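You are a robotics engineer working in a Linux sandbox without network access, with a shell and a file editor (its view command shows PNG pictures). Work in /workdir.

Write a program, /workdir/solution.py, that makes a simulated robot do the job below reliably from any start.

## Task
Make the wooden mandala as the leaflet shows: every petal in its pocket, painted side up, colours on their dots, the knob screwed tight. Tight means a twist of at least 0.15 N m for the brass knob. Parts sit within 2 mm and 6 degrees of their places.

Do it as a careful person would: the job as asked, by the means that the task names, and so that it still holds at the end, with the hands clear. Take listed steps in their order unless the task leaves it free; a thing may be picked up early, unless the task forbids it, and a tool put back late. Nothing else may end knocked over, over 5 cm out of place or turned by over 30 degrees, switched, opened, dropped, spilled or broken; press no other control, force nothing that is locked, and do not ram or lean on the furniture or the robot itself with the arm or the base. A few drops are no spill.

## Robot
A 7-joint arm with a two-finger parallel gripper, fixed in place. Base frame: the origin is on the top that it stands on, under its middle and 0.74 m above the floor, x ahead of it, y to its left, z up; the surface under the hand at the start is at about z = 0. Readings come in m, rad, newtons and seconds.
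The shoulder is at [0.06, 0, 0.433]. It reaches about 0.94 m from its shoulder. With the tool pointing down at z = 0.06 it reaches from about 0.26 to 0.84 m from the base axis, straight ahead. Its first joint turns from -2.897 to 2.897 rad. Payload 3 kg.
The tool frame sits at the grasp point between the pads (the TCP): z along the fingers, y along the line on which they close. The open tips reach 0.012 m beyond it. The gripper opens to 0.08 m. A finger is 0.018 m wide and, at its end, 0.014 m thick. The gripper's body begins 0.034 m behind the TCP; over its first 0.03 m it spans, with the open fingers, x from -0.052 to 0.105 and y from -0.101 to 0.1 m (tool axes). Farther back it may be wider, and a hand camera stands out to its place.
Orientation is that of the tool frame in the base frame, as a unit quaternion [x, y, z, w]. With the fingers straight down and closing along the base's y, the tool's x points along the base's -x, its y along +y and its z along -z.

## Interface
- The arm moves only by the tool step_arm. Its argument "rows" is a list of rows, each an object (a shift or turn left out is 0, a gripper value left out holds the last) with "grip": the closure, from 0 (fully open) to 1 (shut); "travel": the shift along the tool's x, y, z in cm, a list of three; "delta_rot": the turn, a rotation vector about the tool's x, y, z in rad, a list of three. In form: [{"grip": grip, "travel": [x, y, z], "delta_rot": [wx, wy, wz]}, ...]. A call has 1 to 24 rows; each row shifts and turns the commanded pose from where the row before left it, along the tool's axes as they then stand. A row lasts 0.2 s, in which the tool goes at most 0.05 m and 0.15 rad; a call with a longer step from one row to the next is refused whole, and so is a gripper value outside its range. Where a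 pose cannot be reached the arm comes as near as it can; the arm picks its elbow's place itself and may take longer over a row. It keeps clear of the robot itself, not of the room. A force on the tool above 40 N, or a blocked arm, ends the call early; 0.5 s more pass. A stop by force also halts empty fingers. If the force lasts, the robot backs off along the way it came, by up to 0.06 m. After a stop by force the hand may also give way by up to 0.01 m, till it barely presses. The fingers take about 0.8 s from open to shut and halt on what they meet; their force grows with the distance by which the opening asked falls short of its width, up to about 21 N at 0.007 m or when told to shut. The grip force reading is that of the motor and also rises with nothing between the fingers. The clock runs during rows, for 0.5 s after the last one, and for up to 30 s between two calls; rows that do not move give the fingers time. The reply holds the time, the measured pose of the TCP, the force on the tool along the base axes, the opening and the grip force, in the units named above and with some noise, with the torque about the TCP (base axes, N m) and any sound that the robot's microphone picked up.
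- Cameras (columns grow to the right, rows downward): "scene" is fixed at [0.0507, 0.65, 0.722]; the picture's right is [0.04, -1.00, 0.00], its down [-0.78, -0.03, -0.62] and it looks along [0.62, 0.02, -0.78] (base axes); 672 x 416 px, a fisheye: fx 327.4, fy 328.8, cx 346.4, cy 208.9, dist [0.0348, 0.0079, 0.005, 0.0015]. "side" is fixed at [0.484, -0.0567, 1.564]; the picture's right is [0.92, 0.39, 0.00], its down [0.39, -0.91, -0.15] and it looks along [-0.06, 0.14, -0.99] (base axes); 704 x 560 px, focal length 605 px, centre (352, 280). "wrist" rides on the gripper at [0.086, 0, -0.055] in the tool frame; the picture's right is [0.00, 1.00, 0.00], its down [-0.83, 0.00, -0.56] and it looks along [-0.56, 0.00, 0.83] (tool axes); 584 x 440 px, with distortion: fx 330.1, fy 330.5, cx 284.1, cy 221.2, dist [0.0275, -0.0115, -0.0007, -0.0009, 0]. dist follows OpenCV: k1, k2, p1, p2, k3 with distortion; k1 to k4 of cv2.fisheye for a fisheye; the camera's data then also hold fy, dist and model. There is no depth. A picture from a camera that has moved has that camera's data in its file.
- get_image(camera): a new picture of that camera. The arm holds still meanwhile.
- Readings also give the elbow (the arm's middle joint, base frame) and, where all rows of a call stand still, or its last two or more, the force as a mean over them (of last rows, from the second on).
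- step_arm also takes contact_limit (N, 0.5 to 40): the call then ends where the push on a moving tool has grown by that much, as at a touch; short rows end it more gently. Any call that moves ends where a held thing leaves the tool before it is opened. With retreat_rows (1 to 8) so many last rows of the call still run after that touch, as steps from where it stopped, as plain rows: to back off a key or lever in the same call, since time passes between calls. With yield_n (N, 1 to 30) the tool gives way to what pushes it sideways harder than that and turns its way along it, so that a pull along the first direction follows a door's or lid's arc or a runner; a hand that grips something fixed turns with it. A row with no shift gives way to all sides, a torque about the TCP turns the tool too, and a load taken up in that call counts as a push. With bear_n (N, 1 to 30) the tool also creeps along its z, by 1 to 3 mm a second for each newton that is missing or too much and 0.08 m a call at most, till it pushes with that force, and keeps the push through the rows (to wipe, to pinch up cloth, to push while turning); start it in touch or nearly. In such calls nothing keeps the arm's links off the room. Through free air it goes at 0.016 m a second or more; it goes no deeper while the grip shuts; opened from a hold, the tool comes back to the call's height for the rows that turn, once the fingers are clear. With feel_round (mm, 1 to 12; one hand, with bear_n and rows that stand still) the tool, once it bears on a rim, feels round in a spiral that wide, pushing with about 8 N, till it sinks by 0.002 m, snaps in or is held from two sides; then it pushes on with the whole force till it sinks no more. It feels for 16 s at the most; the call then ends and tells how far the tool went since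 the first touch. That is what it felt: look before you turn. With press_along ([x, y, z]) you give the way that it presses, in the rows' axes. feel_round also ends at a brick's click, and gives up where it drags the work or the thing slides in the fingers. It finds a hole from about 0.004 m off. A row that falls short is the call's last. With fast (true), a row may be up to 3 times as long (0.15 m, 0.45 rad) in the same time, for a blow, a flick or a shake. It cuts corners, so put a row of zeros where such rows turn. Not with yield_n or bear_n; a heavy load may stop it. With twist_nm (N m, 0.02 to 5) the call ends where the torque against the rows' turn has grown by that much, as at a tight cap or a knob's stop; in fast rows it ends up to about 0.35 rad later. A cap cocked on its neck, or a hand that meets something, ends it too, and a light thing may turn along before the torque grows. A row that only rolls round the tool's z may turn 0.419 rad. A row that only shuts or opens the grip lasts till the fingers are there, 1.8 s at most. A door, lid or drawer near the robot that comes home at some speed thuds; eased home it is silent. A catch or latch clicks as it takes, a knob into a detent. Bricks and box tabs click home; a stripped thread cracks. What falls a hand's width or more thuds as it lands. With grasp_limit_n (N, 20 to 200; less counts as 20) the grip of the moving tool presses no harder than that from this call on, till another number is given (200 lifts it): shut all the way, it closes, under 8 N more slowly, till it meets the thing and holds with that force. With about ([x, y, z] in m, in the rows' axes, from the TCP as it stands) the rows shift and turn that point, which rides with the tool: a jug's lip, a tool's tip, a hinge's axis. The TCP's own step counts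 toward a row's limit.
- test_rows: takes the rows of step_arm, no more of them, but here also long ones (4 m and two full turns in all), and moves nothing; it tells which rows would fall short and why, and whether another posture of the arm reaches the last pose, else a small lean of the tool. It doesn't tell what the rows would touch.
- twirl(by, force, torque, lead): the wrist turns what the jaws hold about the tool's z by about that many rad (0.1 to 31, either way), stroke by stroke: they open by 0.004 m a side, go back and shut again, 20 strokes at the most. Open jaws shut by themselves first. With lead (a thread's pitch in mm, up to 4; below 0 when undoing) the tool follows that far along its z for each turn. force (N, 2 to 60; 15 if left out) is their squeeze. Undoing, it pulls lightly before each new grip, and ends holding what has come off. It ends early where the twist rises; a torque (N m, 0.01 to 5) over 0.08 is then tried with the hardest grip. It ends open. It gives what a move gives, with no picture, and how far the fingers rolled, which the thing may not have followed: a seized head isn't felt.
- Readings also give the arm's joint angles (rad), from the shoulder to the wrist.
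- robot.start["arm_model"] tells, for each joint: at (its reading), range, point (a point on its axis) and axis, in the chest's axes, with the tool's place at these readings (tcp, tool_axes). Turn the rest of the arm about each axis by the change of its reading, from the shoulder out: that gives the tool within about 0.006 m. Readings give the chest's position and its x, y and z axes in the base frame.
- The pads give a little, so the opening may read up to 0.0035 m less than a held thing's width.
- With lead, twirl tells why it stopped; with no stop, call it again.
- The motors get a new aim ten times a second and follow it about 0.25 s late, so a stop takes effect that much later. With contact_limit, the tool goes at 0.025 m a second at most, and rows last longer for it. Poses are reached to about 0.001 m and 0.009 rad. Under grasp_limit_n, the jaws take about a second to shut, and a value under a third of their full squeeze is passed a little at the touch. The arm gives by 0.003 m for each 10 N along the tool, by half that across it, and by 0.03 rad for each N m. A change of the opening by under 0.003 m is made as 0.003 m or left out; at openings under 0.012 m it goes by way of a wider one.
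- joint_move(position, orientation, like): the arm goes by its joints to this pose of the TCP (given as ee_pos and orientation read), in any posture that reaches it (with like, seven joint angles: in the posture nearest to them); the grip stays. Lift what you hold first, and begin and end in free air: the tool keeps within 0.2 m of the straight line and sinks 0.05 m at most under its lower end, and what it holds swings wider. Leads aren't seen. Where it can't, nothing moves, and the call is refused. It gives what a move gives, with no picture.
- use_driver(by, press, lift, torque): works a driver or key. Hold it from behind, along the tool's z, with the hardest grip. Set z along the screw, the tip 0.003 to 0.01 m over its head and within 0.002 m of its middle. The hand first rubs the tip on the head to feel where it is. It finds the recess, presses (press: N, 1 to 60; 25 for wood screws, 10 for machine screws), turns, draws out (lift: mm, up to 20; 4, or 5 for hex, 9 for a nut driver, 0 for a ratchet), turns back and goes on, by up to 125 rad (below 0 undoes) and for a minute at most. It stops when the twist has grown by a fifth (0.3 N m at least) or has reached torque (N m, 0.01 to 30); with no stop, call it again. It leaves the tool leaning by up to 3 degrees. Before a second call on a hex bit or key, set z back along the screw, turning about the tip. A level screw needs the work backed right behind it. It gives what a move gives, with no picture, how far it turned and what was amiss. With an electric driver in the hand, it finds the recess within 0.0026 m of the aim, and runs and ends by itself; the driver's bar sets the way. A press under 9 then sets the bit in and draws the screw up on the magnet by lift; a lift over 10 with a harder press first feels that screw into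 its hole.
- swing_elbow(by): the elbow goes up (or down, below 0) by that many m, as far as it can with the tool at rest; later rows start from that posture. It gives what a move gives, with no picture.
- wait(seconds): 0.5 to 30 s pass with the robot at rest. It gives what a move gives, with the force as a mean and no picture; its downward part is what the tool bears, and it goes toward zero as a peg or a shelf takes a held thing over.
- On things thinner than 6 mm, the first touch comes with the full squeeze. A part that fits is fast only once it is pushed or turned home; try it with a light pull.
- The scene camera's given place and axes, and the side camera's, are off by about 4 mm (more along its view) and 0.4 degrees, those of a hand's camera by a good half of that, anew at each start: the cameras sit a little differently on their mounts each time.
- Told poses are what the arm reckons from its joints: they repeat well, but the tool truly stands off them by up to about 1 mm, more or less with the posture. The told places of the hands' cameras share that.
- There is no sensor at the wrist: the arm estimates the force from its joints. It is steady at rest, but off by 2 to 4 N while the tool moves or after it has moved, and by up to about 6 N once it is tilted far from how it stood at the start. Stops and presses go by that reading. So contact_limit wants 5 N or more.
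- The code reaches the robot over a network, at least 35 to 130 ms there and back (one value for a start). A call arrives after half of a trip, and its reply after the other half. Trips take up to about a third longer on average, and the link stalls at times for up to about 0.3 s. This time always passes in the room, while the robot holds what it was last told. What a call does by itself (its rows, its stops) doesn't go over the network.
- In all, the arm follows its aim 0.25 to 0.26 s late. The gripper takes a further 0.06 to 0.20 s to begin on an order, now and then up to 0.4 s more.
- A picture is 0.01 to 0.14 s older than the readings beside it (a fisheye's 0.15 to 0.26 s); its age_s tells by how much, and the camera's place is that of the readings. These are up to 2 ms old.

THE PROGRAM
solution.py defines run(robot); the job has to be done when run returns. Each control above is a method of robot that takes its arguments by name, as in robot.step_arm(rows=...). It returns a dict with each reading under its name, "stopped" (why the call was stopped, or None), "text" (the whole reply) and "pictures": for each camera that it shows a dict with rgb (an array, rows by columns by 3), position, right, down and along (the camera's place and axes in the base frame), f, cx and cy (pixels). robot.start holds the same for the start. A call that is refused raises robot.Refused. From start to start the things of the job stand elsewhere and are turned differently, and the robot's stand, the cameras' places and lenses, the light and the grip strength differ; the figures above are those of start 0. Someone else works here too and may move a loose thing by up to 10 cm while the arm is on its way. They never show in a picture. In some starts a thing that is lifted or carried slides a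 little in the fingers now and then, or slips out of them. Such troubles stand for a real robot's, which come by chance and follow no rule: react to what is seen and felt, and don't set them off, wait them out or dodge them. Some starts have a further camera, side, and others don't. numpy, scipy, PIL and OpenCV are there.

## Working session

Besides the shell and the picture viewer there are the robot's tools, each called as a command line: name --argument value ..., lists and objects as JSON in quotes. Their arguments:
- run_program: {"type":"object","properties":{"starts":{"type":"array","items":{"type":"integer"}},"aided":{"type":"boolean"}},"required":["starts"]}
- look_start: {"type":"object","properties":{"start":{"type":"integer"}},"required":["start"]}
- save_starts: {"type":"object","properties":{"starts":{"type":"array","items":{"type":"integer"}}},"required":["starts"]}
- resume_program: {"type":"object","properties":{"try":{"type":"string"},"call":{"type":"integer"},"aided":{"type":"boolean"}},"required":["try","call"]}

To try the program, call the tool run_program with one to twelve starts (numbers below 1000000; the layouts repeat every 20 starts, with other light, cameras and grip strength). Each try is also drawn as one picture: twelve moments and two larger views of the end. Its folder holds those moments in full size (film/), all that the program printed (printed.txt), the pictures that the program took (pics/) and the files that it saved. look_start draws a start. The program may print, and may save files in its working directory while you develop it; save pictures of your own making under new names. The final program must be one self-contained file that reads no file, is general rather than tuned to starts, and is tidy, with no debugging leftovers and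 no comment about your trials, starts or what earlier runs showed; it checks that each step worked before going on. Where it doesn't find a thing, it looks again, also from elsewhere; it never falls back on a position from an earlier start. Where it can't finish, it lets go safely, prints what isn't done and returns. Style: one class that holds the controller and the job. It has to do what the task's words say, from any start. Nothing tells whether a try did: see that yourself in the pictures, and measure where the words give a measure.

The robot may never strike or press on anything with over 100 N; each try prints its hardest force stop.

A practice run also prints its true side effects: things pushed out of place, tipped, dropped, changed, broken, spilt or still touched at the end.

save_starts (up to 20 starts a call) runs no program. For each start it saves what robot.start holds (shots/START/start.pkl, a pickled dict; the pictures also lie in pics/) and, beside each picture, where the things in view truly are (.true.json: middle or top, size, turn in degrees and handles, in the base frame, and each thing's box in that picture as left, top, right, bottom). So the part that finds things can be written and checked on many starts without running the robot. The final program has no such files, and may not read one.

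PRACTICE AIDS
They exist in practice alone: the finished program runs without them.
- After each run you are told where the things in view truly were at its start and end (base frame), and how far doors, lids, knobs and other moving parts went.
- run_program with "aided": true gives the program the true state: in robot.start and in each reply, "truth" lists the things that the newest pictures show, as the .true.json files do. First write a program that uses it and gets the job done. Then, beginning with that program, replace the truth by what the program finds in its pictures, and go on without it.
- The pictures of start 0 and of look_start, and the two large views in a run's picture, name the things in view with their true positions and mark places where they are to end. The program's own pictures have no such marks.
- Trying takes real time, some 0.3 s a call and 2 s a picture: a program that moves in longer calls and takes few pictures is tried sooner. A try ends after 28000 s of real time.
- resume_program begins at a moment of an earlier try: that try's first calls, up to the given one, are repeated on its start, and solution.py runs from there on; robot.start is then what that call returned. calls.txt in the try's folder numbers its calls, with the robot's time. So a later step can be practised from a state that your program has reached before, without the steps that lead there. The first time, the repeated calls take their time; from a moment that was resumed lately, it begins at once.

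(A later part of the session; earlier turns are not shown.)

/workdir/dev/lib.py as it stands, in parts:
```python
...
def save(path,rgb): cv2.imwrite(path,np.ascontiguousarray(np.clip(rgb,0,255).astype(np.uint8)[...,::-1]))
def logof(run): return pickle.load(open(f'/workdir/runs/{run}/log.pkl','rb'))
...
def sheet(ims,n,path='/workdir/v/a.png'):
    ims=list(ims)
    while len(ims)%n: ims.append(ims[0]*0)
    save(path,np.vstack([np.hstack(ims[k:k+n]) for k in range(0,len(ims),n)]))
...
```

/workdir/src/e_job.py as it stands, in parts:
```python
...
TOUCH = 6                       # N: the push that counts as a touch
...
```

```bash
cd /workdir; cat > dev/ev.sh <<'E'
#!/bin/bash
# events of runs
for d in "$@"; do d=$(basename $d); echo "== $d: $(cat /workdir/runs/$d/printed.txt | tail -2 | tr '\n' ' ')"; grep -n "call [0-9]* [a-z_]* \[\|= False\|= None  cpu.*locate\|> relay\|> lay_aside\|> regain\|> survey \w\|Error\|> turn_over\|> audit\|> hunt" /workdir/runs/$d/trace.txt | grep -v "feel_to.*= False\|note_parts\|twirl.* None \[" | sed 's/  */ /g; s/stopped in row/row/; s/the force on the tool changed by as much as was aske.*/TOUCH/; s/{name=\([a-z]*\)[^}]*}/\1/g; s/{[^}]*}//g; s/ F \[.*\] gap/ gap/; s/cpu.*//; s/ \[.mean force.*rolled/ rolled/; s/step_arm //; s/, .stopped.*//' | cut -c1-${W:-130} | head -${N:-40}; done
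E
N=22 dev/ev.sh runs/018_*
```

```text
== 018_start40: The mandala is done. 
69: - confirm green view = False 
70: < pick_up = False 
72: > survey green @44.5
380: call 252 [0.4415, 0.0829, 0.0414] gap 0.0224 27.0 row 6: TOUCH
381: call 253 [0.4414, 0.083, 0.0412] gap 0.0224 26.8 row 4: TOUCH
388: call 262 [0.4408, 0.0831, 0.0406] gap 0.0224 27.3 row 6: TOUCH
467: > relay dotted @426.9
522: > relay dotted @490.7
592: call 409 [0.4771, 0.0475, 0.0528] gap 0.057 26.7 row 22: the force on the tool changed by as much as was ask 
618: call 430 [0.4768, 0.0481, 0.0698] gap 0.0269 27.2 row 4: TOUCH
619: call 431 [0.4768, 0.0481, 0.0698] gap 0.0269 26.7 row 4: TOUCH
629: call 444 twirl [0.4755, 0.0474, 0.0628] gap 0.0416 0.0 the twist at the wrist rose to the torque asked for rolled: 4.468', 's
== 018_start41: The mandala is done. 
254: call 170 [0.2168, 0.0115, 0.0419] gap 0.0416 42.9 row 6: TOUCH
271: call 180 [0.2128, 0.1972, 0.0268] gap 0.0356 0.0 row 15: the force on the tool changed by as much as was ask 
281: call 194 [0.3136, 0.0192, 0.0442] gap 0.022 42.9 row 6: TOUCH
340: call 238 [0.2717, -0.0689, 0.0407] gap 0.0223 43.2 row 5: TOUCH
376: call 263 [0.3473, -0.007, 0.0417] gap 0.0223 42.7 row 5: TOUCH
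490: call 355 [0.3021, -0.03, 0.0502] gap 0.057 42.7 row 22: the force on the tool changed by as much as was ask 
516: call 376 [0.3011, -0.0309, 0.0688] gap 0.0265 42.9 row 4: TOUCH
517: call 377 [0.3011, -0.0309, 0.0688] gap 0.0265 43.1 row 3: TOUCH
527: call 390 twirl [0.3024, -0.0299, 0.0632] gap 0.0414 0.1 the twist at the wrist rose to the torque asked for rolled: 2.129', '
== 018_start42: The mandala is done. 
206: call 138 [0.4435, -0.2603, 0.0406] gap 0.0408 32.8 row 5: TOUCH
225: > relay purple @216.4
240: - travel [ 0.06 0.484 -0.063 2.92 0.495 0.489 -0.227] = False 
241: < pick_up = False 
246: > relay purple @236.0
257: - travel [ 0.106 0.466 -0.002 2.624 -0.34 0.494 -3.18 ] = False 
258: < put_down = False 
260: > lay_aside @251.2
270: call 209 [0.3692, 0.0248, 0.0184] gap 0.0602 32.8 row 6: TOUCH
517: > relay dotted @566.7
529: call 412 [0.6479, -0.1768, 0.0182] gap 0.0533 33.2 row 6: TOUCH
591: > relay knob @661.4
629: call 501 [0.3698, -0.2024, 0.0694] gap 0.0264 32.8 row 6: TOUCH
630: call 502 [0.3698, -0.2024, 0.0693] gap 0.0264 32.8 row 4: TOUCH
640: call 515 twirl [0.37, -0.202, 0.0625] gap 0.0415 0.1 the twist at the wrist rose to the torque asked for rolled: 2.251', 'str
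== 018_start43: The mandala is done. 
213: - confirm pink view = False 
214: < pick_up = False 
416: > relay dotted @378.7
428: call 283 [0.1686, -0.2956, 0.0163] gap 0.0533 36.6 row 6: TOUCH
572: call 390 [0.4041, -0.0231, 0.0692] gap 0.027 36.2 row 4: TOUCH
573: call 391 [0.4041, -0.0231, 0.0692] gap 0.027 37.1 row 4: TOUCH
583: call 404 twirl [0.4035, -0.0233, 0.0613] gap 0.0411 0.0 the twist at the wrist rose to the torque asked for rolled: 1.92', 's
== 018_start44: Not done. I cannot seat: knob. 
111: - confirm yellow view = False 
112: < pick_up = False 
405: call 269 [0.2699, -0.3141, 0.0407] gap 0.0224 21.4 row 7: TOUCH
555: call 381 [0.3195, -0.3019, 0.0686] gap 0.0264 21.1 row 4: TOUCH
556: call 382 [0.3195, -0.3019, 0.0686] gap 0.0264 20.8 row 4: TOUCH
567: call 397 twirl [0.3183, -0.3003, 0.0615] gap 0.0264 21.3 the arm has no room for the strokes ['fingers rolled: 0.035', 'strok
568: call 399 twirl [0.3183, -0.3002, 0.0613] gap 0.0264 21.1 the arm has no room for the strokes ['fingers rolled: 0.035', 'strok
569: call 401 twirl [0.3182, -0.3006, 0.0613] gap 0.0264 21.4 the arm has no room for the strokes ['fingers rolled: 0.035', 'strok
570: call 403 twirl [0.3182, -0.3006, 0.0612] gap 0.0264 20.9 the arm has no room for the strokes ['fingers rolled: 0.035', 'strok
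571: call 405 twirl [0.3182, -0.3006, 0.061] gap 0.0264 21.4 the arm has no room for the strokes ['fingers rolled: 0.035', 'stroke
572: call 407 twirl [0.3182, -0.3006, 0.0609] gap 0.0264 21.7 the arm has no room for the strokes ['fingers rolled: 0.035', 'strok
573: call 409 twirl [0.3182, -0.3006, 0.0609] gap 0.0264 21.0 the arm has no room for the strokes ['fingers rolled: 0.035', 'strok
574: call 411 twirl [0.3182, -0.3006, 0.0608] gap 0.0264 21.4 the arm has no room for the strokes ['fingers rolled: 0.035', 'strok
575: call 413 twirl [0.3182, -0.3004, 0.0608] gap 0.0264 20.7 the arm has no room for the strokes ['fingers rolled: 0.035', 'strok
576: < screw_down = False 
595: > survey knob @1033.5
620: - travel [-0.571 1.056 -1.411 2.85 -2.55 -0.274 1.135] = False 
667: > survey knob @1094.6
743:< fit = False 
== 018_start46: The mandala is done. 
86: < insert = False 
87: > lay_aside @78.1
92: call 48 [-0.078, -0.3706, 0.0215] gap 0.0417 34.6 row 6: TOUCH
386: call 266 [0.533, -0.1091, 0.0741] gap 0.0 24.6 row 3: the held thing left the tool; the commanded pose is ['stopped in row 3:
387: < pick_up = False 
500: < insert = False 
501: > lay_aside @499.8
530: call 371 [0.2397, -0.2518, 0.0422] gap 0.0222 34.3 row 5: TOUCH
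623: - track_held view = False <0.0 -0.0 13.5 y157.4 l179.7> world <193.0 -233.9 100.7 y160.7 l0.4> 
624: < insert = False 
625: > lay_aside @637.0
629: call 442 [0.0332, -0.3715, 0.0175] gap 0.0261 34.0 row 3: TOUCH
659: call 467 [0.1925, -0.2344, 0.0696] gap 0.0265 34.2 row 3: TOUCH
660: call 468 [0.1925, -0.2344, 0.0695] gap 0.0265 34.2 row 4: TOUCH
670: call 481 twirl [0.195, -0.2302, 0.0643] gap 0.0417 0.0 the twist at the wrist rose to the torque asked for rolled: 2.182', 's
672: call 484 twirl [0.1932, -0.2322, 0.0638] gap 0.0421 0.2 the twist at the wrist rose to the torque asked for rolled: 2.88', 's
== 018_start47: Not done. I cannot seat: knob. 
161: > relay red @151.3
174: call 108 [0.0871, 0.3904, 0.0147] gap 0.0602 41.5 row 6: TOUCH
254: > relay purple @241.7
407: call 285 [0.2702, 0.0318, 0.0414] gap 0.0223 41.5 row 6: TOUCH
408: call 286 [0.2701, 0.0315, 0.0409] gap 0.0223 41.9 row 4: TOUCH
576: > relay knob @593.9
588: call 427 [0.3679, -0.168, 0.0185] gap 0.0263 41.8 row 6: TOUCH
616: call 452 [0.3016, 0.0701, 0.0696] gap 0.0272 42.1 row 3: TOUCH
617: call 453 [0.3016, 0.0701, 0.0696] gap 0.0272 42.0 row 4: TOUCH
627: call 466 twirl [0.2967, 0.0759, 0.0655] gap 0.0433 0.0 the twist at the wrist rose to the torque asked for rolled: 2.426', 's
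629: call 469 twirl [0.3001, 0.0734, 0.0657] gap 0.0412 0.0 the twist at the wrist rose to the torque asked for rolled: 2.775', 's
631: call 472 twirl [0.2996, 0.0744, 0.0658] gap 0.0412 0.0 the twist at the wrist rose to the torque asked for rolled: 2.775', 's
633: call 475 twirl [0.3, 0.0735, 0.0657] gap 0.0423 0.0 the twist at the wrist rose to the torque asked for rolled: 2.374', 'stro
635: call 478 twirl [0.3001, 0.0732, 0.0657] gap 0.0407 0.0 the twist at the wrist rose to the torque asked for rolled: 3.229', 's
637: call 481 twirl [0.301, 0.0735, 0.0668] gap 0.0416 0.1 the twist at the wrist rose to the torque asked for rolled: 3.089', 'st
640: call 486 twirl [0.2999, 0.0711, 0.068] gap 0.0414 0.1 the twist at the wrist rose to the torque asked for rolled: 0.646', 'st
642: call 489 twirl [0.3012, 0.0727, 0.0688] gap 0.0414 0.0 the twist at the wrist rose to the torque asked for rolled: 3.211', 's
644: call 492 twirl [0.301, 0.0716, 0.0694] gap 0.0419 0.1 the twist at the wrist rose to the torque asked for rolled: 3.595', 'st
646: < screw_down = False 
648: - track_board view = False <302.0 70.2 -0.0 y-25.6 l0.1> 
653: - track_board view = False <302.0 70.2 -0.0 y-25.6 l0.1> 
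659: - track_board view = False <302.0 70.2 -0.0 y-25.6 l0.1> 
== 018_start48: The mandala is done. 
86: call 46 [0.2152, 0.1293, 0.0403] gap 0.0416 33.1 row 6: TOUCH
87: call 47 [0.215, 0.1295, 0.0383] gap 0.0416 33.3 row 4: TOUCH
122: call 73 [0.2813, 0.0793, 0.0424] gap 0.0406 32.7 row 3: TOUCH
123: call 74 [0.2813, 0.079, 0.0419] gap 0.0406 32.4 row 4: TOUCH
319: call 218 [0.3475, 0.1917, 0.0422] gap 0.0224 33.5 row 6: TOUCH
394: call 281 [0.3505, 0.1473, 0.0462] gap 0.0218 33.2 row 7: TOUCH
395: call 282 [0.3507, 0.1473, 0.0461] gap 0.0218 33.2 row 4: TOUCH
480: > relay dotted @463.7
492: call 353 [0.2067, -0.2688, 0.0178] gap 0.0535 33.0 row 6: TOUCH
572: call 421 [0.3017, 0.1698, 0.0696] gap 0.0267 33.2 row 6: TOUCH
573: call 422 [0.3017, 0.1699, 0.0696] gap 0.0264 32.5 row 4: TOUCH
583: call 435 twirl [0.2968, 0.172, 0.0632] gap 0.0419 0.1 the twist at the wrist rose to the torque asked for rolled: 1.937', 'st
== 018_start49: The mandala is done. 
217: call 135 [0.3603, 0.2429, 0.0359] gap 0.0408 35.8 row 9: TOUCH
515: call 373 [0.3023, 0.1699, 0.0691] gap 0.0273 35.6 row 3: TOUCH
516: call 374 [0.3023, 0.1699, 0.0691] gap 0.0273 35.9 row 4: TOUCH
526: call 387 twirl [0.299, 0.1731, 0.0625] gap 0.0426 0.1 the twist at the wrist rose to the torque asked for rolled: 3.229', 'st
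== 018_start50: The mandala is done. 
249: call 159 [0.4108, -0.2804, 0.0592] gap 0.041 27.4 row 9: TOUCH
302: call 196 [0.5152, -0.3396, 0.0545] gap 0.0359 0.0 row 6: TOUCH
354: - confirm dotted view = False 
355: < pick_up = False 
415: call 275 [0.2801, -0.2704, 0.0409] gap 0.0224 26.9 row 5: TOUCH
438: call 287 [0.5506, -0.0334, 0.0257] gap 0.0364 0.1 row 13: the force on the tool changed by as much as was ask 
466: > relay dotted @415.5
478: call 317 [-0.0005, -0.3676, 0.0174] gap 0.0534 26.7 row 6: TOUCH
604: call 406 [0.3196, -0.302, 0.0696] gap 0.0274 26.5 row 3: TOUCH
605: call 407 [0.3196, -0.302, 0.0696] gap 0.0274 27.0 row 4: TOUCH
619: call 428 twirl [0.3185, -0.3009, 0.0611] gap 0.0425 0.0 the twist at the wrist rose to the torque asked for rolled: 4.66', 's
== 018_start52: The mandala is done. 
143: call 91 [0.2526, -0.2569, 0.0407] gap 0.0408 29.3 row 6: TOUCH
269: call 177 [0.2302, -0.0755, 0.0428] gap 0.0418 30.1 row 7: TOUCH
312: call 209 [0.4527, 0.0733, 0.0707] gap 0.0 21.5 row 3: the held thing left the tool; the commanded pose is ['stopped in row 3:
313: < pick_up = False 
324: - confirm dotted view = False 
325: < pick_up = False 
409: call 275 [0.2684, -0.1147, 0.0408] gap 0.0224 29.7 row 8: TOUCH
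518: call 351 joint_move [0.1947, -0.3861, 0.066] gap 0.0 22.0 the held thing left the tool; the commanded pose is now the measure
519: - travel [-0.936 0.395 -0.053 2.738 -1.969 -0.022 -0.695] = False 
520: < insert = False 
571: call 392 [0.2619, -0.1647, 0.0694] gap 0.0272 29.5 row 4: TOUCH
572: call 393 [0.262, -0.1647, 0.0694] gap 0.0272 30.1 row 4: TOUCH
582: call 406 twirl [0.2651, -0.1624, 0.0625] gap 0.0418 0.1 the twist at the wrist rose to the torque asked for rolled: 2.286', '
== 018_start53: Not done. I cannot seat: green. 
67: call 40 joint_move [0.4618, -0.1013, 0.0789] gap 0.0 18.1 the held thing left the tool; the commanded pose is now the measured
68: - travel [ 0.242 0.441 0.146 2.781 -2.459 0.099 -0.335] = False 
69: < insert = False 
101: > survey green @72.0
126: - travel [-1.613 -0.117 -0.472 2.805 -2.517 -0.35 -1.619] = False 
127: - travel [-2.152 -0.176 0.114 2.829 -2.532 -0.267 -1.039] = False 
145: - travel [ 0.44 -0.277 -1.338 2.805 2.528 -0.483 0.193] = False 
146: - travel [-0.342 0.263 -1.612 2.734 -2.56 -0.493 -0.387] = False 
147: - travel [-0.525 -0.227 -1.283 2.804 2.634 -0.456 1.28 ] = False 
197: > survey green @163.1
223: - travel [-1.613 -0.117 -0.472 2.805 -2.517 -0.35 -1.619] = False 
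224: - travel [-2.152 -0.176 0.114 2.829 -2.532 -0.267 -1.039] = False 
292:< fit = False 
337: < pick_up = False 
368: call 197 [0.3602, 0.0971, 0.0404] gap 0.0411 23.1 row 7: TOUCH
385: > relay red @347.2
```

```bash
cd /workdir; sed -n 60,100p runs/018_start53/trace.txt | cut -c1-170; sed -n 557,567p runs/018_start44/trace.txt | cut -c1-330; sed -n 576,594p runs/018_start44/trace.txt | cut -c1-170;  sed -n 618,660p runs/018_start47/trace.txt | sed 's/mean force.*fingers//' | cut -c1-230
```

```text
      pic 12 call 34
        fit green 1.00 <509.1 -96.4 0.5 y121.0 l0.1> [ 0.1 -0.2  0.3 -1.9 -1.6 -1.1]
        fit green 1.00 <509.1 -96.3 0.3 y121.0 l0.0> [ 0.1 -0.   0.1 -0.  -0.  -0.4]
    - confirm {name=green pose=<509.1 -96.3 0.3 y121.0 l0.0> exact=True misses=0} view = True  cpu 0.1
      shut 0.0418 23.2
  < pick_up = True <-4.7 2.5 18.8 y156.2 l179.8> cpu 0.3
  > insert {cost=1.598 grip=<-5.2 -0.5 19.2 y156.0 l180.0> width=0.04207 opening=0.05507 pose=<211.8 127.3 17.2 y-154.3 l0.0> rise=[0.    0.    0.052] fall=[0.    0.    0
        call 40 joint_move [0.4618, -0.1013, 0.0789] F [0.6, 0.0, 0.5] [0.01, -0.17, 0.16] gap 0.0 18.1 the held thing left the tool; the commanded pose is now the measur
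    - travel [ 0.242  0.441  0.146  2.781 -2.459  0.099 -0.335] = False  cpu 0.4
  < insert = False  cpu 0.4
  > locate green @62.1
      - travel [-0.146  0.433 -0.052  2.447 -0.356  0.515 -0.387] = True  cpu 0.0
        pic 13 call 44
    - look_at [ 0.462 -0.101  0.01 ] 0.19 = view  cpu 0.2
        fit green 0.16 <467.6 -91.7 -0.1 y-175.6 l0.1> [  1.6   0.6  -0.3  -1.2  -0.7 -34.9]
        fit green 0.34 <466.2 -90.8 14.1 y-169.9 l6.4> [   1.7   -0.8    7.9 -101.    49.5   67.1]
        fit orange 1.00 <496.9 -246.8 -0.1 y63.0 l0.0> [  0.6  -0.1  -0.3  -0.5   0.1 -22.6]
        fit orange 1.00 <496.9 -246.8 -0.0 y63.0 l0.0> [ -1.5  -3.9  -6.2  -0.2  -0.1 -22.4]
        fit dotted 0.99 <397.5 -5.8 0.3 y10.4 l0.1> [ -0.4   0.2   0.2  -0.8  -0.5 -42.8]
        fit dotted 0.99 <397.5 -5.6 0.2 y10.4 l0.0> [-0.   0.1  0.  -0.  -0.   0.3]
    - note_parts view False = None yellow(416,582) red(106,275) pink(319,379) blue(466,476) dotted(230,442) dotted(366,476) dotted(285,518) dotted(138,632) disc(330,-93) 
      - travel [-0.157  0.361 -0.007  2.443 -0.333  0.595 -0.387] = True  cpu 0.0
        pic 14 call 46
    - look_at [ 0.479 -0.085  0.01 ] 0.22 = view  cpu 0.1
        fit green 0.14 <474.0 -91.9 0.3 y-171.1 l0.1> [  0.3   0.9   0.1  -0.8   0.4 -68.8]
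        fit green 0.38 <466.0 -90.2 19.2 y-170.9 l6.0> [  3.5  -1.1  13.  -77.9 -71.1  43.2]
        fit orange 1.00 <497.1 -246.9 -0.2 y63.1 l0.2> [  0.1  -0.2  -0.4  -1.   -3.  -20.9]
        fit orange 1.00 <497.0 -246.7 0.2 y63.0 l0.0> [ 0.1  0.3 -0.   0.  -0.  -1. ]
        fit dotted 0.99 <397.6 -5.6 0.3 y10.5 l0.0> [ -0.3   0.3   0.1   0.1  -0.3 -41.4]
        fit dotted 0.99 <397.5 -5.6 0.2 y10.5 l0.0> [-0.   0.1  0.   0.  -0.   0.1]
    - note_parts view False = None yellow(416,582) red(106,275) pink(319,379) blue(466,476) dotted(230,442) dotted(366,476) dotted(285,518) dotted(138,632) disc(330,-93) 
      - travel [-0.229  0.278  0.013  2.456  0.133  0.696  0.193] = True  cpu 0.0
        pic 15 call 48
    - look_at [ 0.479 -0.085  0.01 ] 0.25 = view  cpu 0.1
        fit disc 1.00 <330.8 -93.3 0.3 y-2.3 l0.1> [ -0.1  -0.3   0.1   2.   -0.1 -40.7]
        fit disc 1.00 <330.7 -93.4 0.2 y-2.3 l0.0> [-0.  -0.   0.   0.   0.   0.3]
        fit green 0.21 <468.2 -85.0 0.6 y-169.8 l0.0> [ 1.3 -0.5  0.4  0.1  0.6 66. ]
        fit green 0.43 <471.6 -84.8 14.0 y-169.9 l19.5> [ -2.5   0.8   7.8  95.  326.1  45.5]
        fit dotted 0.99 <397.3 -5.5 0.3 y10.5 l0.0> [ -0.5  -0.5   0.1  -0.1  -0.3 -41.8]
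        fit dotted 0.99 <397.2 -5.4 0.2 y10.5 l0.0> [-0.  0.  0. -0. -0.  0.]
    - note_parts view False = None yellow(416,582) red(106,275) pink(319,379) blue(466,476) dotted(230,442) dotted(366,476) dotted(285,518) dotted(138,632) disc*(331,-93)
    - feel_to <319.6 -302.0 61.5 y145.0 l179.7> 0.001 = False  cpu 0.0
  < insert = True  cpu 0.2
  > screw_down {name=knob pose=<0.0 0.0 48.0 y0.0 l0.0> filled=False} @533.3
      call 383 twirl [0.3197, -0.302, 0.0676] F [-0.5, 0.1, 0.2] [0.13, -0.18, 0.29] gap 0.0414 0.0 None ['mean force: [-0.4, 0.01, 0.24]', 'fingers rolled: 6.004', 'strokes: 3']
      call 385 twirl [0.3194, -0.302, 0.0662] F [-0.5, 0.3, 0.3] [0.05, -0.08, -0.08] gap 0.0414 0.1 None ['mean force: [-0.39, 0.32, 0.31]', 'fingers rolled: 6.004', 'strokes: 3']
      call 387 twirl [0.3196, -0.3017, 0.065] F [-0.8, 0.6, 0.3] [0.1, -0.06, 0.23] gap 0.0414 0.0 None ['mean force: [-0.61, 0.57, 0.26]', 'fingers rolled: 6.004', 'strokes: 3']
      call 389 twirl [0.3191, -0.3017, 0.0637] F [-0.4, 0.0, -0.4] [0.15, 0.0, -0.04] gap 0.0414 0.0 None ['mean force: [-0.25, -0.06, -0.41]', 'fingers rolled: 6.004', 'strokes: 3']
      call 391 twirl [0.3193, -0.3005, 0.0636] F [-0.2, 1.1, -0.4] [0.06, -0.22, 0.05] gap 0.0416 0.1 None ['mean force: [-0.12, 0.82, -0.51]', 'fingers rolled: 6.004', 'strokes: 3']
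      call 393 twirl [0.3195, -0.3012, 0.063] F [-0.1, 0.9, 0.2] [-0.05, -0.14, 0.13] gap 0.0414 0.1 None ['mean force: [0.05, 0.82, 0.24]', 'fingers rolled: 6.004', 'strokes: 3']
      call 395 twirl [0.3183, -0.3003, 0.0618] F [-1.2, -0.5, 0.5] [0.15, -0.14, 0.12] gap 0.0414 0.1 None ['mean force: [-1.25, -0.53, 0.51]', 'fingers rolled: 4.782', 'strokes: 10']
      call 397 twirl [0.3183, -0.3003, 0.0615] F [-1.5, 0.1, 0.3] [0.11, -0.23, 0.15] gap 0.0264 21.3 the arm has no room for the strokes ['fingers rolled: 0.035', 'strokes: 5', 'stopped: the arm has no room for the strokes']
  < screw_down = False  cpu 0.8
    pic 70 call 416
  - track_board view = True <318.7 -301.7 -0.4 y-13.1 l0.1> cpu 0.0
  > locate knob @1023.9
      - travel [-0.856  0.388  0.015  2.569  1.174  0.31   0.628] = True  cpu 0.2
        pic 71 call 420
    - look_at [ 0.32  -0.303  0.01 ] 0.19 = view  cpu 0.3
    - track_board view = True <319.3 -301.3 -0.3 y-13.2 l0.0> cpu 0.0
    - note_parts view True = None knob(320,-303) cpu 0.4
      - travel [-0.811  0.299 -0.067  2.579  0.704  0.471  0.555] = True  cpu 0.0
        pic 72 call 422
    - look_at [ 0.32  -0.303  0.01 ] 0.22 = view  cpu 0.1
    - track_board view = True <319.4 -301.5 -0.8 y-13.2 l0.0> cpu 0.0
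    - note_parts view True = None knob(320,-303) cpu 0.4
      - travel [-0.86   0.188  0.032  2.661  0.914  0.361  0.918] = True  cpu 0.0
        pic 73 call 424
    - look_at [ 0.32  -0.303  0.01 ] 0.25 = view  cpu 0.1
    - track_board view = True <319.3 -301.4 -0.7 y-13.0 l0.0> cpu 0.1
    - note_parts view True = None knob(320,-303) cpu 0.4
    - feel_to <301.5 69.4 62.4 y64.4 l179.6> 0.001 = False  cpu 0.0
  < insert = True  cpu 0.3
  > screw_down {name=knob pose=<0.0 0.0 48.0 y0.0 l0.0> filled=False} @649.6
      call 454 twirl [0.3015, 0.0704, 0.0682] F [0.0, -0.1, 0.0] [-0.03, 0.1, 0.21] gap 0.0426 0.0 None [' rolled: 6.004', 'strokes: 4']
      call 456 twirl [0.3007, 0.0711, 0.0664] F [0.5, 0.5, -0.4] [0.11, 0.22, 0.28] gap 0.0426 0.0 None [' rolled: 6.004', 'strokes: 4']
      call 458 twirl [0.3006, 0.0715, 0.0659] F [0.8, -0.3, -0.2] [0.09, 0.24, 0.13] gap 0.0426 0.1 None [' rolled: 6.004', 'strokes: 4']
      call 460 twirl [0.3, 0.0738, 0.064] F [-0.2, -0.4, -0.3] [-0.13, -0.01, 0.1] gap 0.0426 0.1 None [' rolled: 6.004', 'strokes: 3']
      call 462 twirl [0.2986, 0.0742, 0.0648] F [-0.6, -0.4, -0.6] [0.06, -0.12, 0.25] gap 0.0426 0.1 None [' rolled: 6.004', 'strokes: 3']
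      call 464 twirl [0.2965, 0.0754, 0.0646] F [0.9, -1.6, 0.2] [0.19, 0.01, 0.22] gap 0.0426 0.1 None [' rolled: 6.004', 'strokes: 3']
      call 466 twirl [0.2967, 0.0759, 0.0655] F [0.4, 0.4, 0.2] [0.02, 0.2, 0.38] gap 0.0433 0.0 the twist at the wrist rose to the torque asked for [' rolled: 2.426', 'strokes: 3', 'stopped: the twist at the wrist rose to the tor
      call 467 twirl [0.2959, 0.0748, 0.0665] F [0.2, 0.0, 0.2] [-0.04, 0.11, 0.46] gap 0.0412 0.1 None [' rolled: -3.002', 'strokes: 3']
      call 469 twirl [0.3001, 0.0734, 0.0657] F [1.1, -0.1, -0.9] [-0.04, 0.18, 0.3] gap 0.0412 0.0 the twist at the wrist rose to the torque asked for [' rolled: 2.775', 'strokes: 3', 'stopped: the twist at the wrist rose to the 
      call 470 twirl [0.3, 0.0739, 0.0664] F [-0.5, -0.6, -0.2] [0.02, 0.08, 0.28] gap 0.042 0.1 None [' rolled: -3.002', 'strokes: 3']
      call 472 twirl [0.2996, 0.0744, 0.0658] F [-0.3, -0.5, -0.6] [0.01, 0.07, 0.21] gap 0.0412 0.0 the twist at the wrist rose to the torque asked for [' rolled: 2.775', 'strokes: 4', 'stopped: the twist at the wrist rose to the
      call 473 twirl [0.2992, 0.0745, 0.0663] F [1.1, 0.2, 0.4] [0.04, 0.2, 0.24] gap 0.041 0.0 None [' rolled: -3.002', 'strokes: 4']
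      call 475 twirl [0.3, 0.0735, 0.0657] F [1.2, 0.6, -0.1] [0.0, 0.29, 0.28] gap 0.0423 0.0 the twist at the wrist rose to the torque asked for [' rolled: 2.374', 'strokes: 3', 'stopped: the twist at the wrist rose to the torqu
      call 476 twirl [0.3009, 0.0727, 0.0664] F [0.4, 0.8, 0.0] [-0.06, 0.29, 0.26] gap 0.0412 0.1 None [' rolled: -3.002', 'strokes: 3']
      call 478 twirl [0.3001, 0.0732, 0.0657] F [0.1, -0.4, 0.1] [-0.03, 0.08, 0.3] gap 0.0407 0.0 the twist at the wrist rose to the torque asked for [' rolled: 3.229', 'strokes: 3', 'stopped: the twist at the wrist rose to the t
      call 479 twirl [0.3004, 0.0731, 0.0666] F [0.4, -0.9, -0.3] [0.1, 0.08, 0.32] gap 0.042 0.2 None [' rolled: -3.002', 'strokes: 4']
      call 481 twirl [0.301, 0.0735, 0.0668] F [-0.3, -0.5, 0.2] [0.19, 0.04, 0.32] gap 0.0416 0.1 the twist at the wrist rose to the torque asked for [' rolled: 3.089', 'strokes: 4', 'stopped: the twist at the wrist rose to the t
      call 482 twirl [0.3007, 0.0726, 0.0675] F [-0.1, -0.2, -0.2] [0.03, 0.33, 0.22] gap 0.0414 0.1 None [' rolled: -3.002', 'strokes: 3']
      call 484 twirl [0.3003, 0.0721, 0.0678] F [1.3, -1.3, -0.2] [0.22, 0.24, 0.19] gap 0.0416 0.2 None [' rolled: 6.004', 'strokes: 3']
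      call 486 twirl [0.2999, 0.0711, 0.068] F [0.2, 0.2, -0.7] [-0.04, 0.11, 0.05] gap 0.0414 0.1 the twist at the wrist rose to the torque asked for [' rolled: 0.646', 'strokes: 2', 'stopped: the twist at the wrist rose to the t
      call 487 twirl [0.3031, 0.0724, 0.0684] F [-0.4, 0.0, 0.0] [-0.21, 0.06, 0.22] gap 0.0412 0.2 None [' rolled: -3.002', 'strokes: 3']
      call 489 twirl [0.3012, 0.0727, 0.0688] F [1.1, 0.1, 0.4] [0.05, 0.2, 0.15] gap 0.0414 0.0 the twist at the wrist rose to the torque asked for [' rolled: 3.211', 'strokes: 4', 'stopped: the twist at the wrist rose to the tor
      call 490 twirl [0.3007, 0.0713, 0.0691] F [0.6, 0.0, -0.5] [0.01, 0.14, 0.21] gap 0.0417 0.0 None [' rolled: -3.002', 'strokes: 3']
      call 492 twirl [0.301, 0.0716, 0.0694] F [0.2, 0.3, 0.0] [0.11, 0.14, 0.38] gap 0.0419 0.1 the twist at the wrist rose to the torque asked for [' rolled: 3.595', 'strokes: 4', 'stopped: the twist at the wrist rose to the tor
      call 493 twirl [0.3015, 0.072, 0.0695] F [0.8, 0.7, -0.8] [-0.01, 0.21, 0.22] gap 0.0419 0.1 None [' rolled: -3.002', 'strokes: 3']
  < screw_down = False  cpu 1.1
    pic 76 call 496
  - track_board view = False <302.0 70.2 -0.0 y-25.6 l0.1> cpu 0.1
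  > locate knob @1248.0
      - travel [ 1.33   0.525 -0.4    2.733  2.161 -0.085 -3.286] = True  cpu 0.0
        pic 77 call 499
    - look_at [0.302 0.07  0.01 ] 0.19 = view  cpu 0.2
    - track_board view = False <302.0 70.2 -0.0 y-25.6 l0.1> cpu 0.0
    - note_parts view True = None knob(302,70) cpu 0.5
          posture off [-0.08 -0.02  0.09  0.03 -0.13 -0.02  0.13] [ 1.14  0.38 -0.29  2.76  2.13 -0.21 -3.36]
      - travel [ 1.142  0.383 -0.286  2.765  2.134 -0.205 -3.358] = True  cpu 0.0
        pic 78 call 501
    - look_at [0.302 0.07  0.01 ] 0.22 = view  cpu 0.1
    - track_board view = False <302.0 70.2 -0.0 y-25.6 l0.1> cpu 0.1
    - note_parts view True = None knob(302,70) cpu 0.4
```

```bash
cd /workdir; grep -n "pic " runs/018_start53/trace.txt | sed -n 13,16p;  grep -n "pic " runs/018_start47/trace.txt | awk -F: '$1>640' | head -3; grep -n "pic " runs/018_start46/trace.txt | awk -F: '$1>615' | head -1
```

```text
60:      pic 12 call 34
72:        pic 13 call 44
82:        pic 14 call 46
92:        pic 15 call 48
647:    pic 76 call 496
651:        pic 77 call 499
657:        pic 78 call 501
621:      pic 76 call 437
```

```bash
cd /workdir; cat > dev/show.py <<'E'
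exec(open('/workdir/dev/lib.py').read())
ims=[]; L=None; cur=None
for a in sys.argv[1:]:
    if '_' in a: L=logof(a)
    else: ims.append(np.asarray(L[int(a)][2]['rgb']))
sheet(ims,min(3,len(ims)))
E
python dev/show.py 018_start53 13 15 018_start47 76 77 018_start46 76 018_start44 70; python - <<'E'
exec(open('/workdir/dev/lib.py').read())
print([t for t in logof('018_start53')[13][3] if 'green' in t['name']])
E
```

```text
[{'name': 'green petal', 'centre': [0.473, -0.088, 0.008], 'size': [0.061, 0.042, 0.016], 'yaw': -172.0, 'tilt': 180, 'foot_top_z': [0.0, 0.016]}]
```

View /workdir/v/a.png

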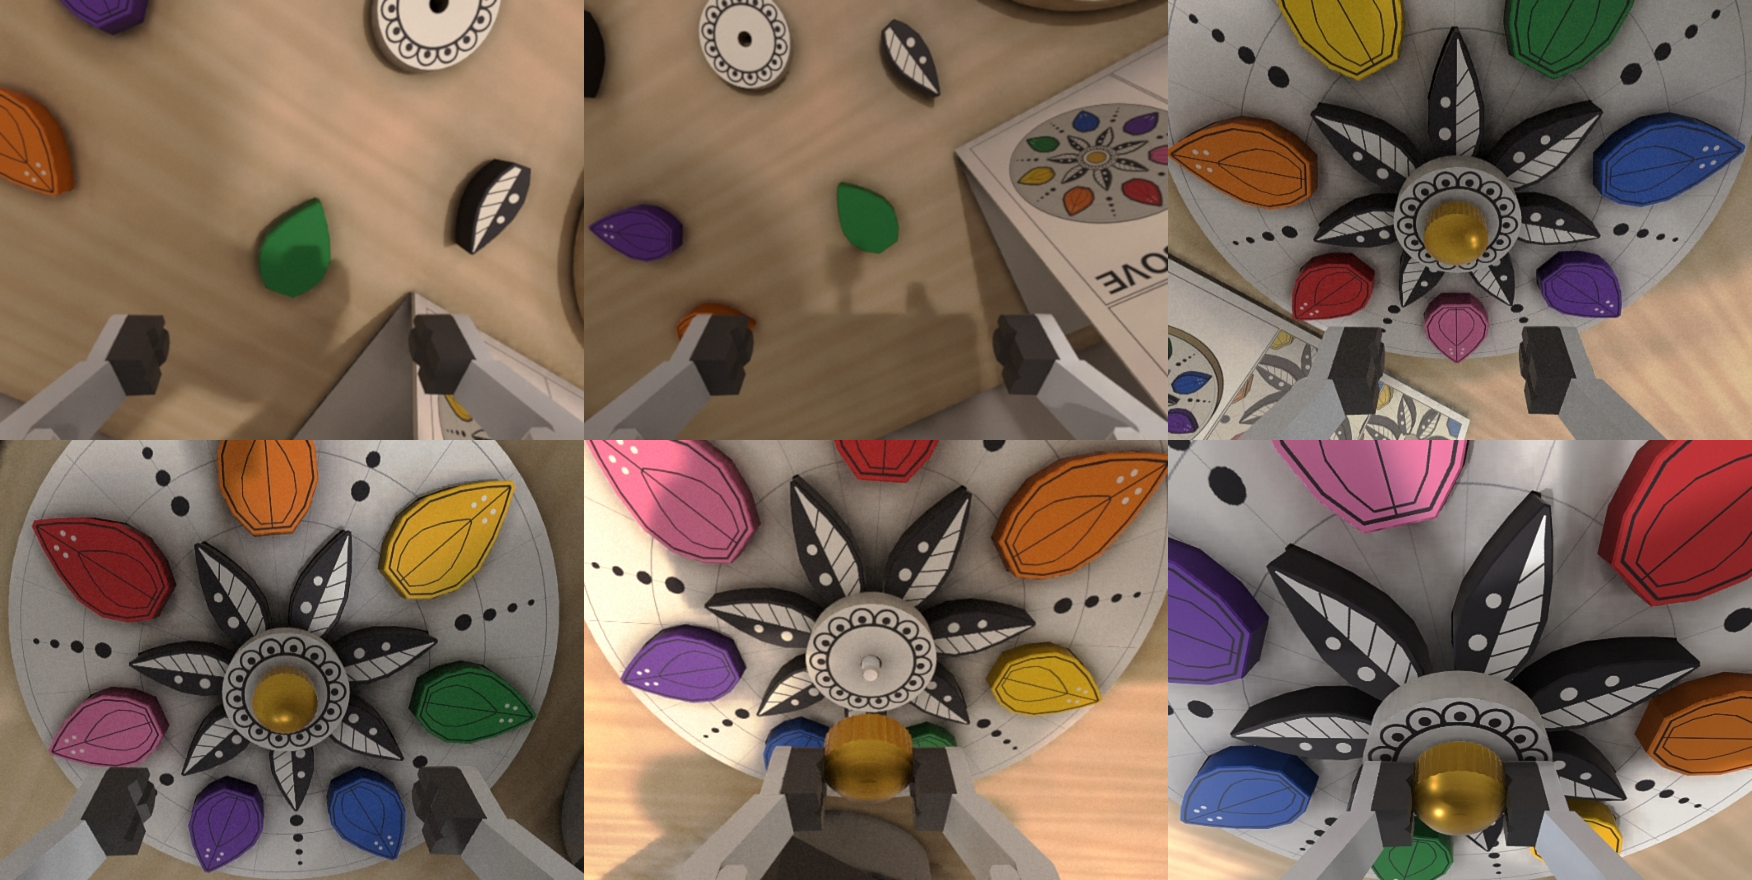

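```bash
cd /workdir; for r in runs/018_*; do echo $r $(grep "track_board view = True" $r/trace.txt | sed 's/.*<\(.*\) l.*/\1/' | awk '{print $1","$2","$4}' | sed -n '1p;14p;28p' ) '|' $(grep "track_board view = True" $r/trace.txt | sed 's/.*<\(.*\) l.*/\1/' | awk '{print $1","$2","$4}' | tail -2); done; ls runs/018_start52/film; python - <<'E'
from PIL import Image
im=Image.open('/workdir/runs/018_start52/film.png'); print(im.size); im.crop((0,im.size[1]-400,1280,im.size[1])).resize((1920,600),Image.LANCZOS).save('/workdir/v/a.png')
E
```

```text
runs/018_start40 475.9,46.9,y-19.4 476.1,47.2,y-19.4 476.1,47.1,y-19.4 | 476.5,47.0,y-19.4 476.4,46.9,y-19.7
runs/018_start41 301.7,-29.8,y-25.7 301.6,-29.6,y-25.7 301.4,-29.7,y-25.7 | 301.4,-29.6,y-25.7 301.4,-30.4,y-25.7
runs/018_start42 370.1,-202.1,y-12.9 370.4,-202.4,y-12.9 370.1,-202.7,y-12.9 | 370.5,-202.2,y-12.9 369.6,-201.9,y-12.6
runs/018_start43 404.4,-22.3,y-19.3 404.3,-22.1,y-19.3 404.3,-22.6,y-19.4 | 404.2,-22.2,y-19.3 403.3,-22.8,y-19.3
runs/018_start44 319.6,-302.1,y-12.8 319.9,-302.9,y-12.8 319.8,-302.9,y-12.8 | 319.4,-301.5,y-13.2 319.3,-301.4,y-13.0
runs/018_start46 192.5,-234.4,y-19.4 192.8,-234.3,y-19.4 193.1,-234.4,y-19.4 | 192.7,-234.1,y-19.4 194.3,-231.8,y-21.1
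runs/018_start47 301.9,70.5,y-25.5 302.1,70.2,y-25.6 301.8,69.9,y-25.6 | 302.0,70.2,y-25.6 301.3,72.0,y-29.8
runs/018_start48 302.1,170.5,y-25.7 302.1,170.5,y-25.7 302.4,170.9,y-25.8 | 302.5,170.5,y-25.7 297.0,172.8,y-28.0
runs/018_start49 302.2,170.2,y-25.7 302.6,170.2,y-25.7 302.3,170.3,y-26.0 | 302.1,170.4,y-25.7 300.1,173.2,y-27.3
runs/018_start50 319.6,-301.5,y-13.0 320.0,-302.2,y-12.8 319.7,-301.3,y-12.8 | 319.7,-301.3,y-12.8 318.2,-300.5,y-14.2
runs/018_start52 262.9,-164.3,y-19.5 262.5,-164.2,y-19.4 263.4,-164.4,y-19.5 | 262.7,-164.9,y-19.5 266.9,-162.3,y-21.6
runs/018_start53 302.2,170.5,y-25.8 | 302.0,171.4,y-25.7 302.1,171.2,y-25.7
00_0s.png
01_25s.png
02_64s.png
03_88s.png
04_135s.png
05_169s.png
06_237s.png
07_297s.png
08_411s.png
09_511s.png
10_726s.png
11_784s.png
(1280, 1000)
```

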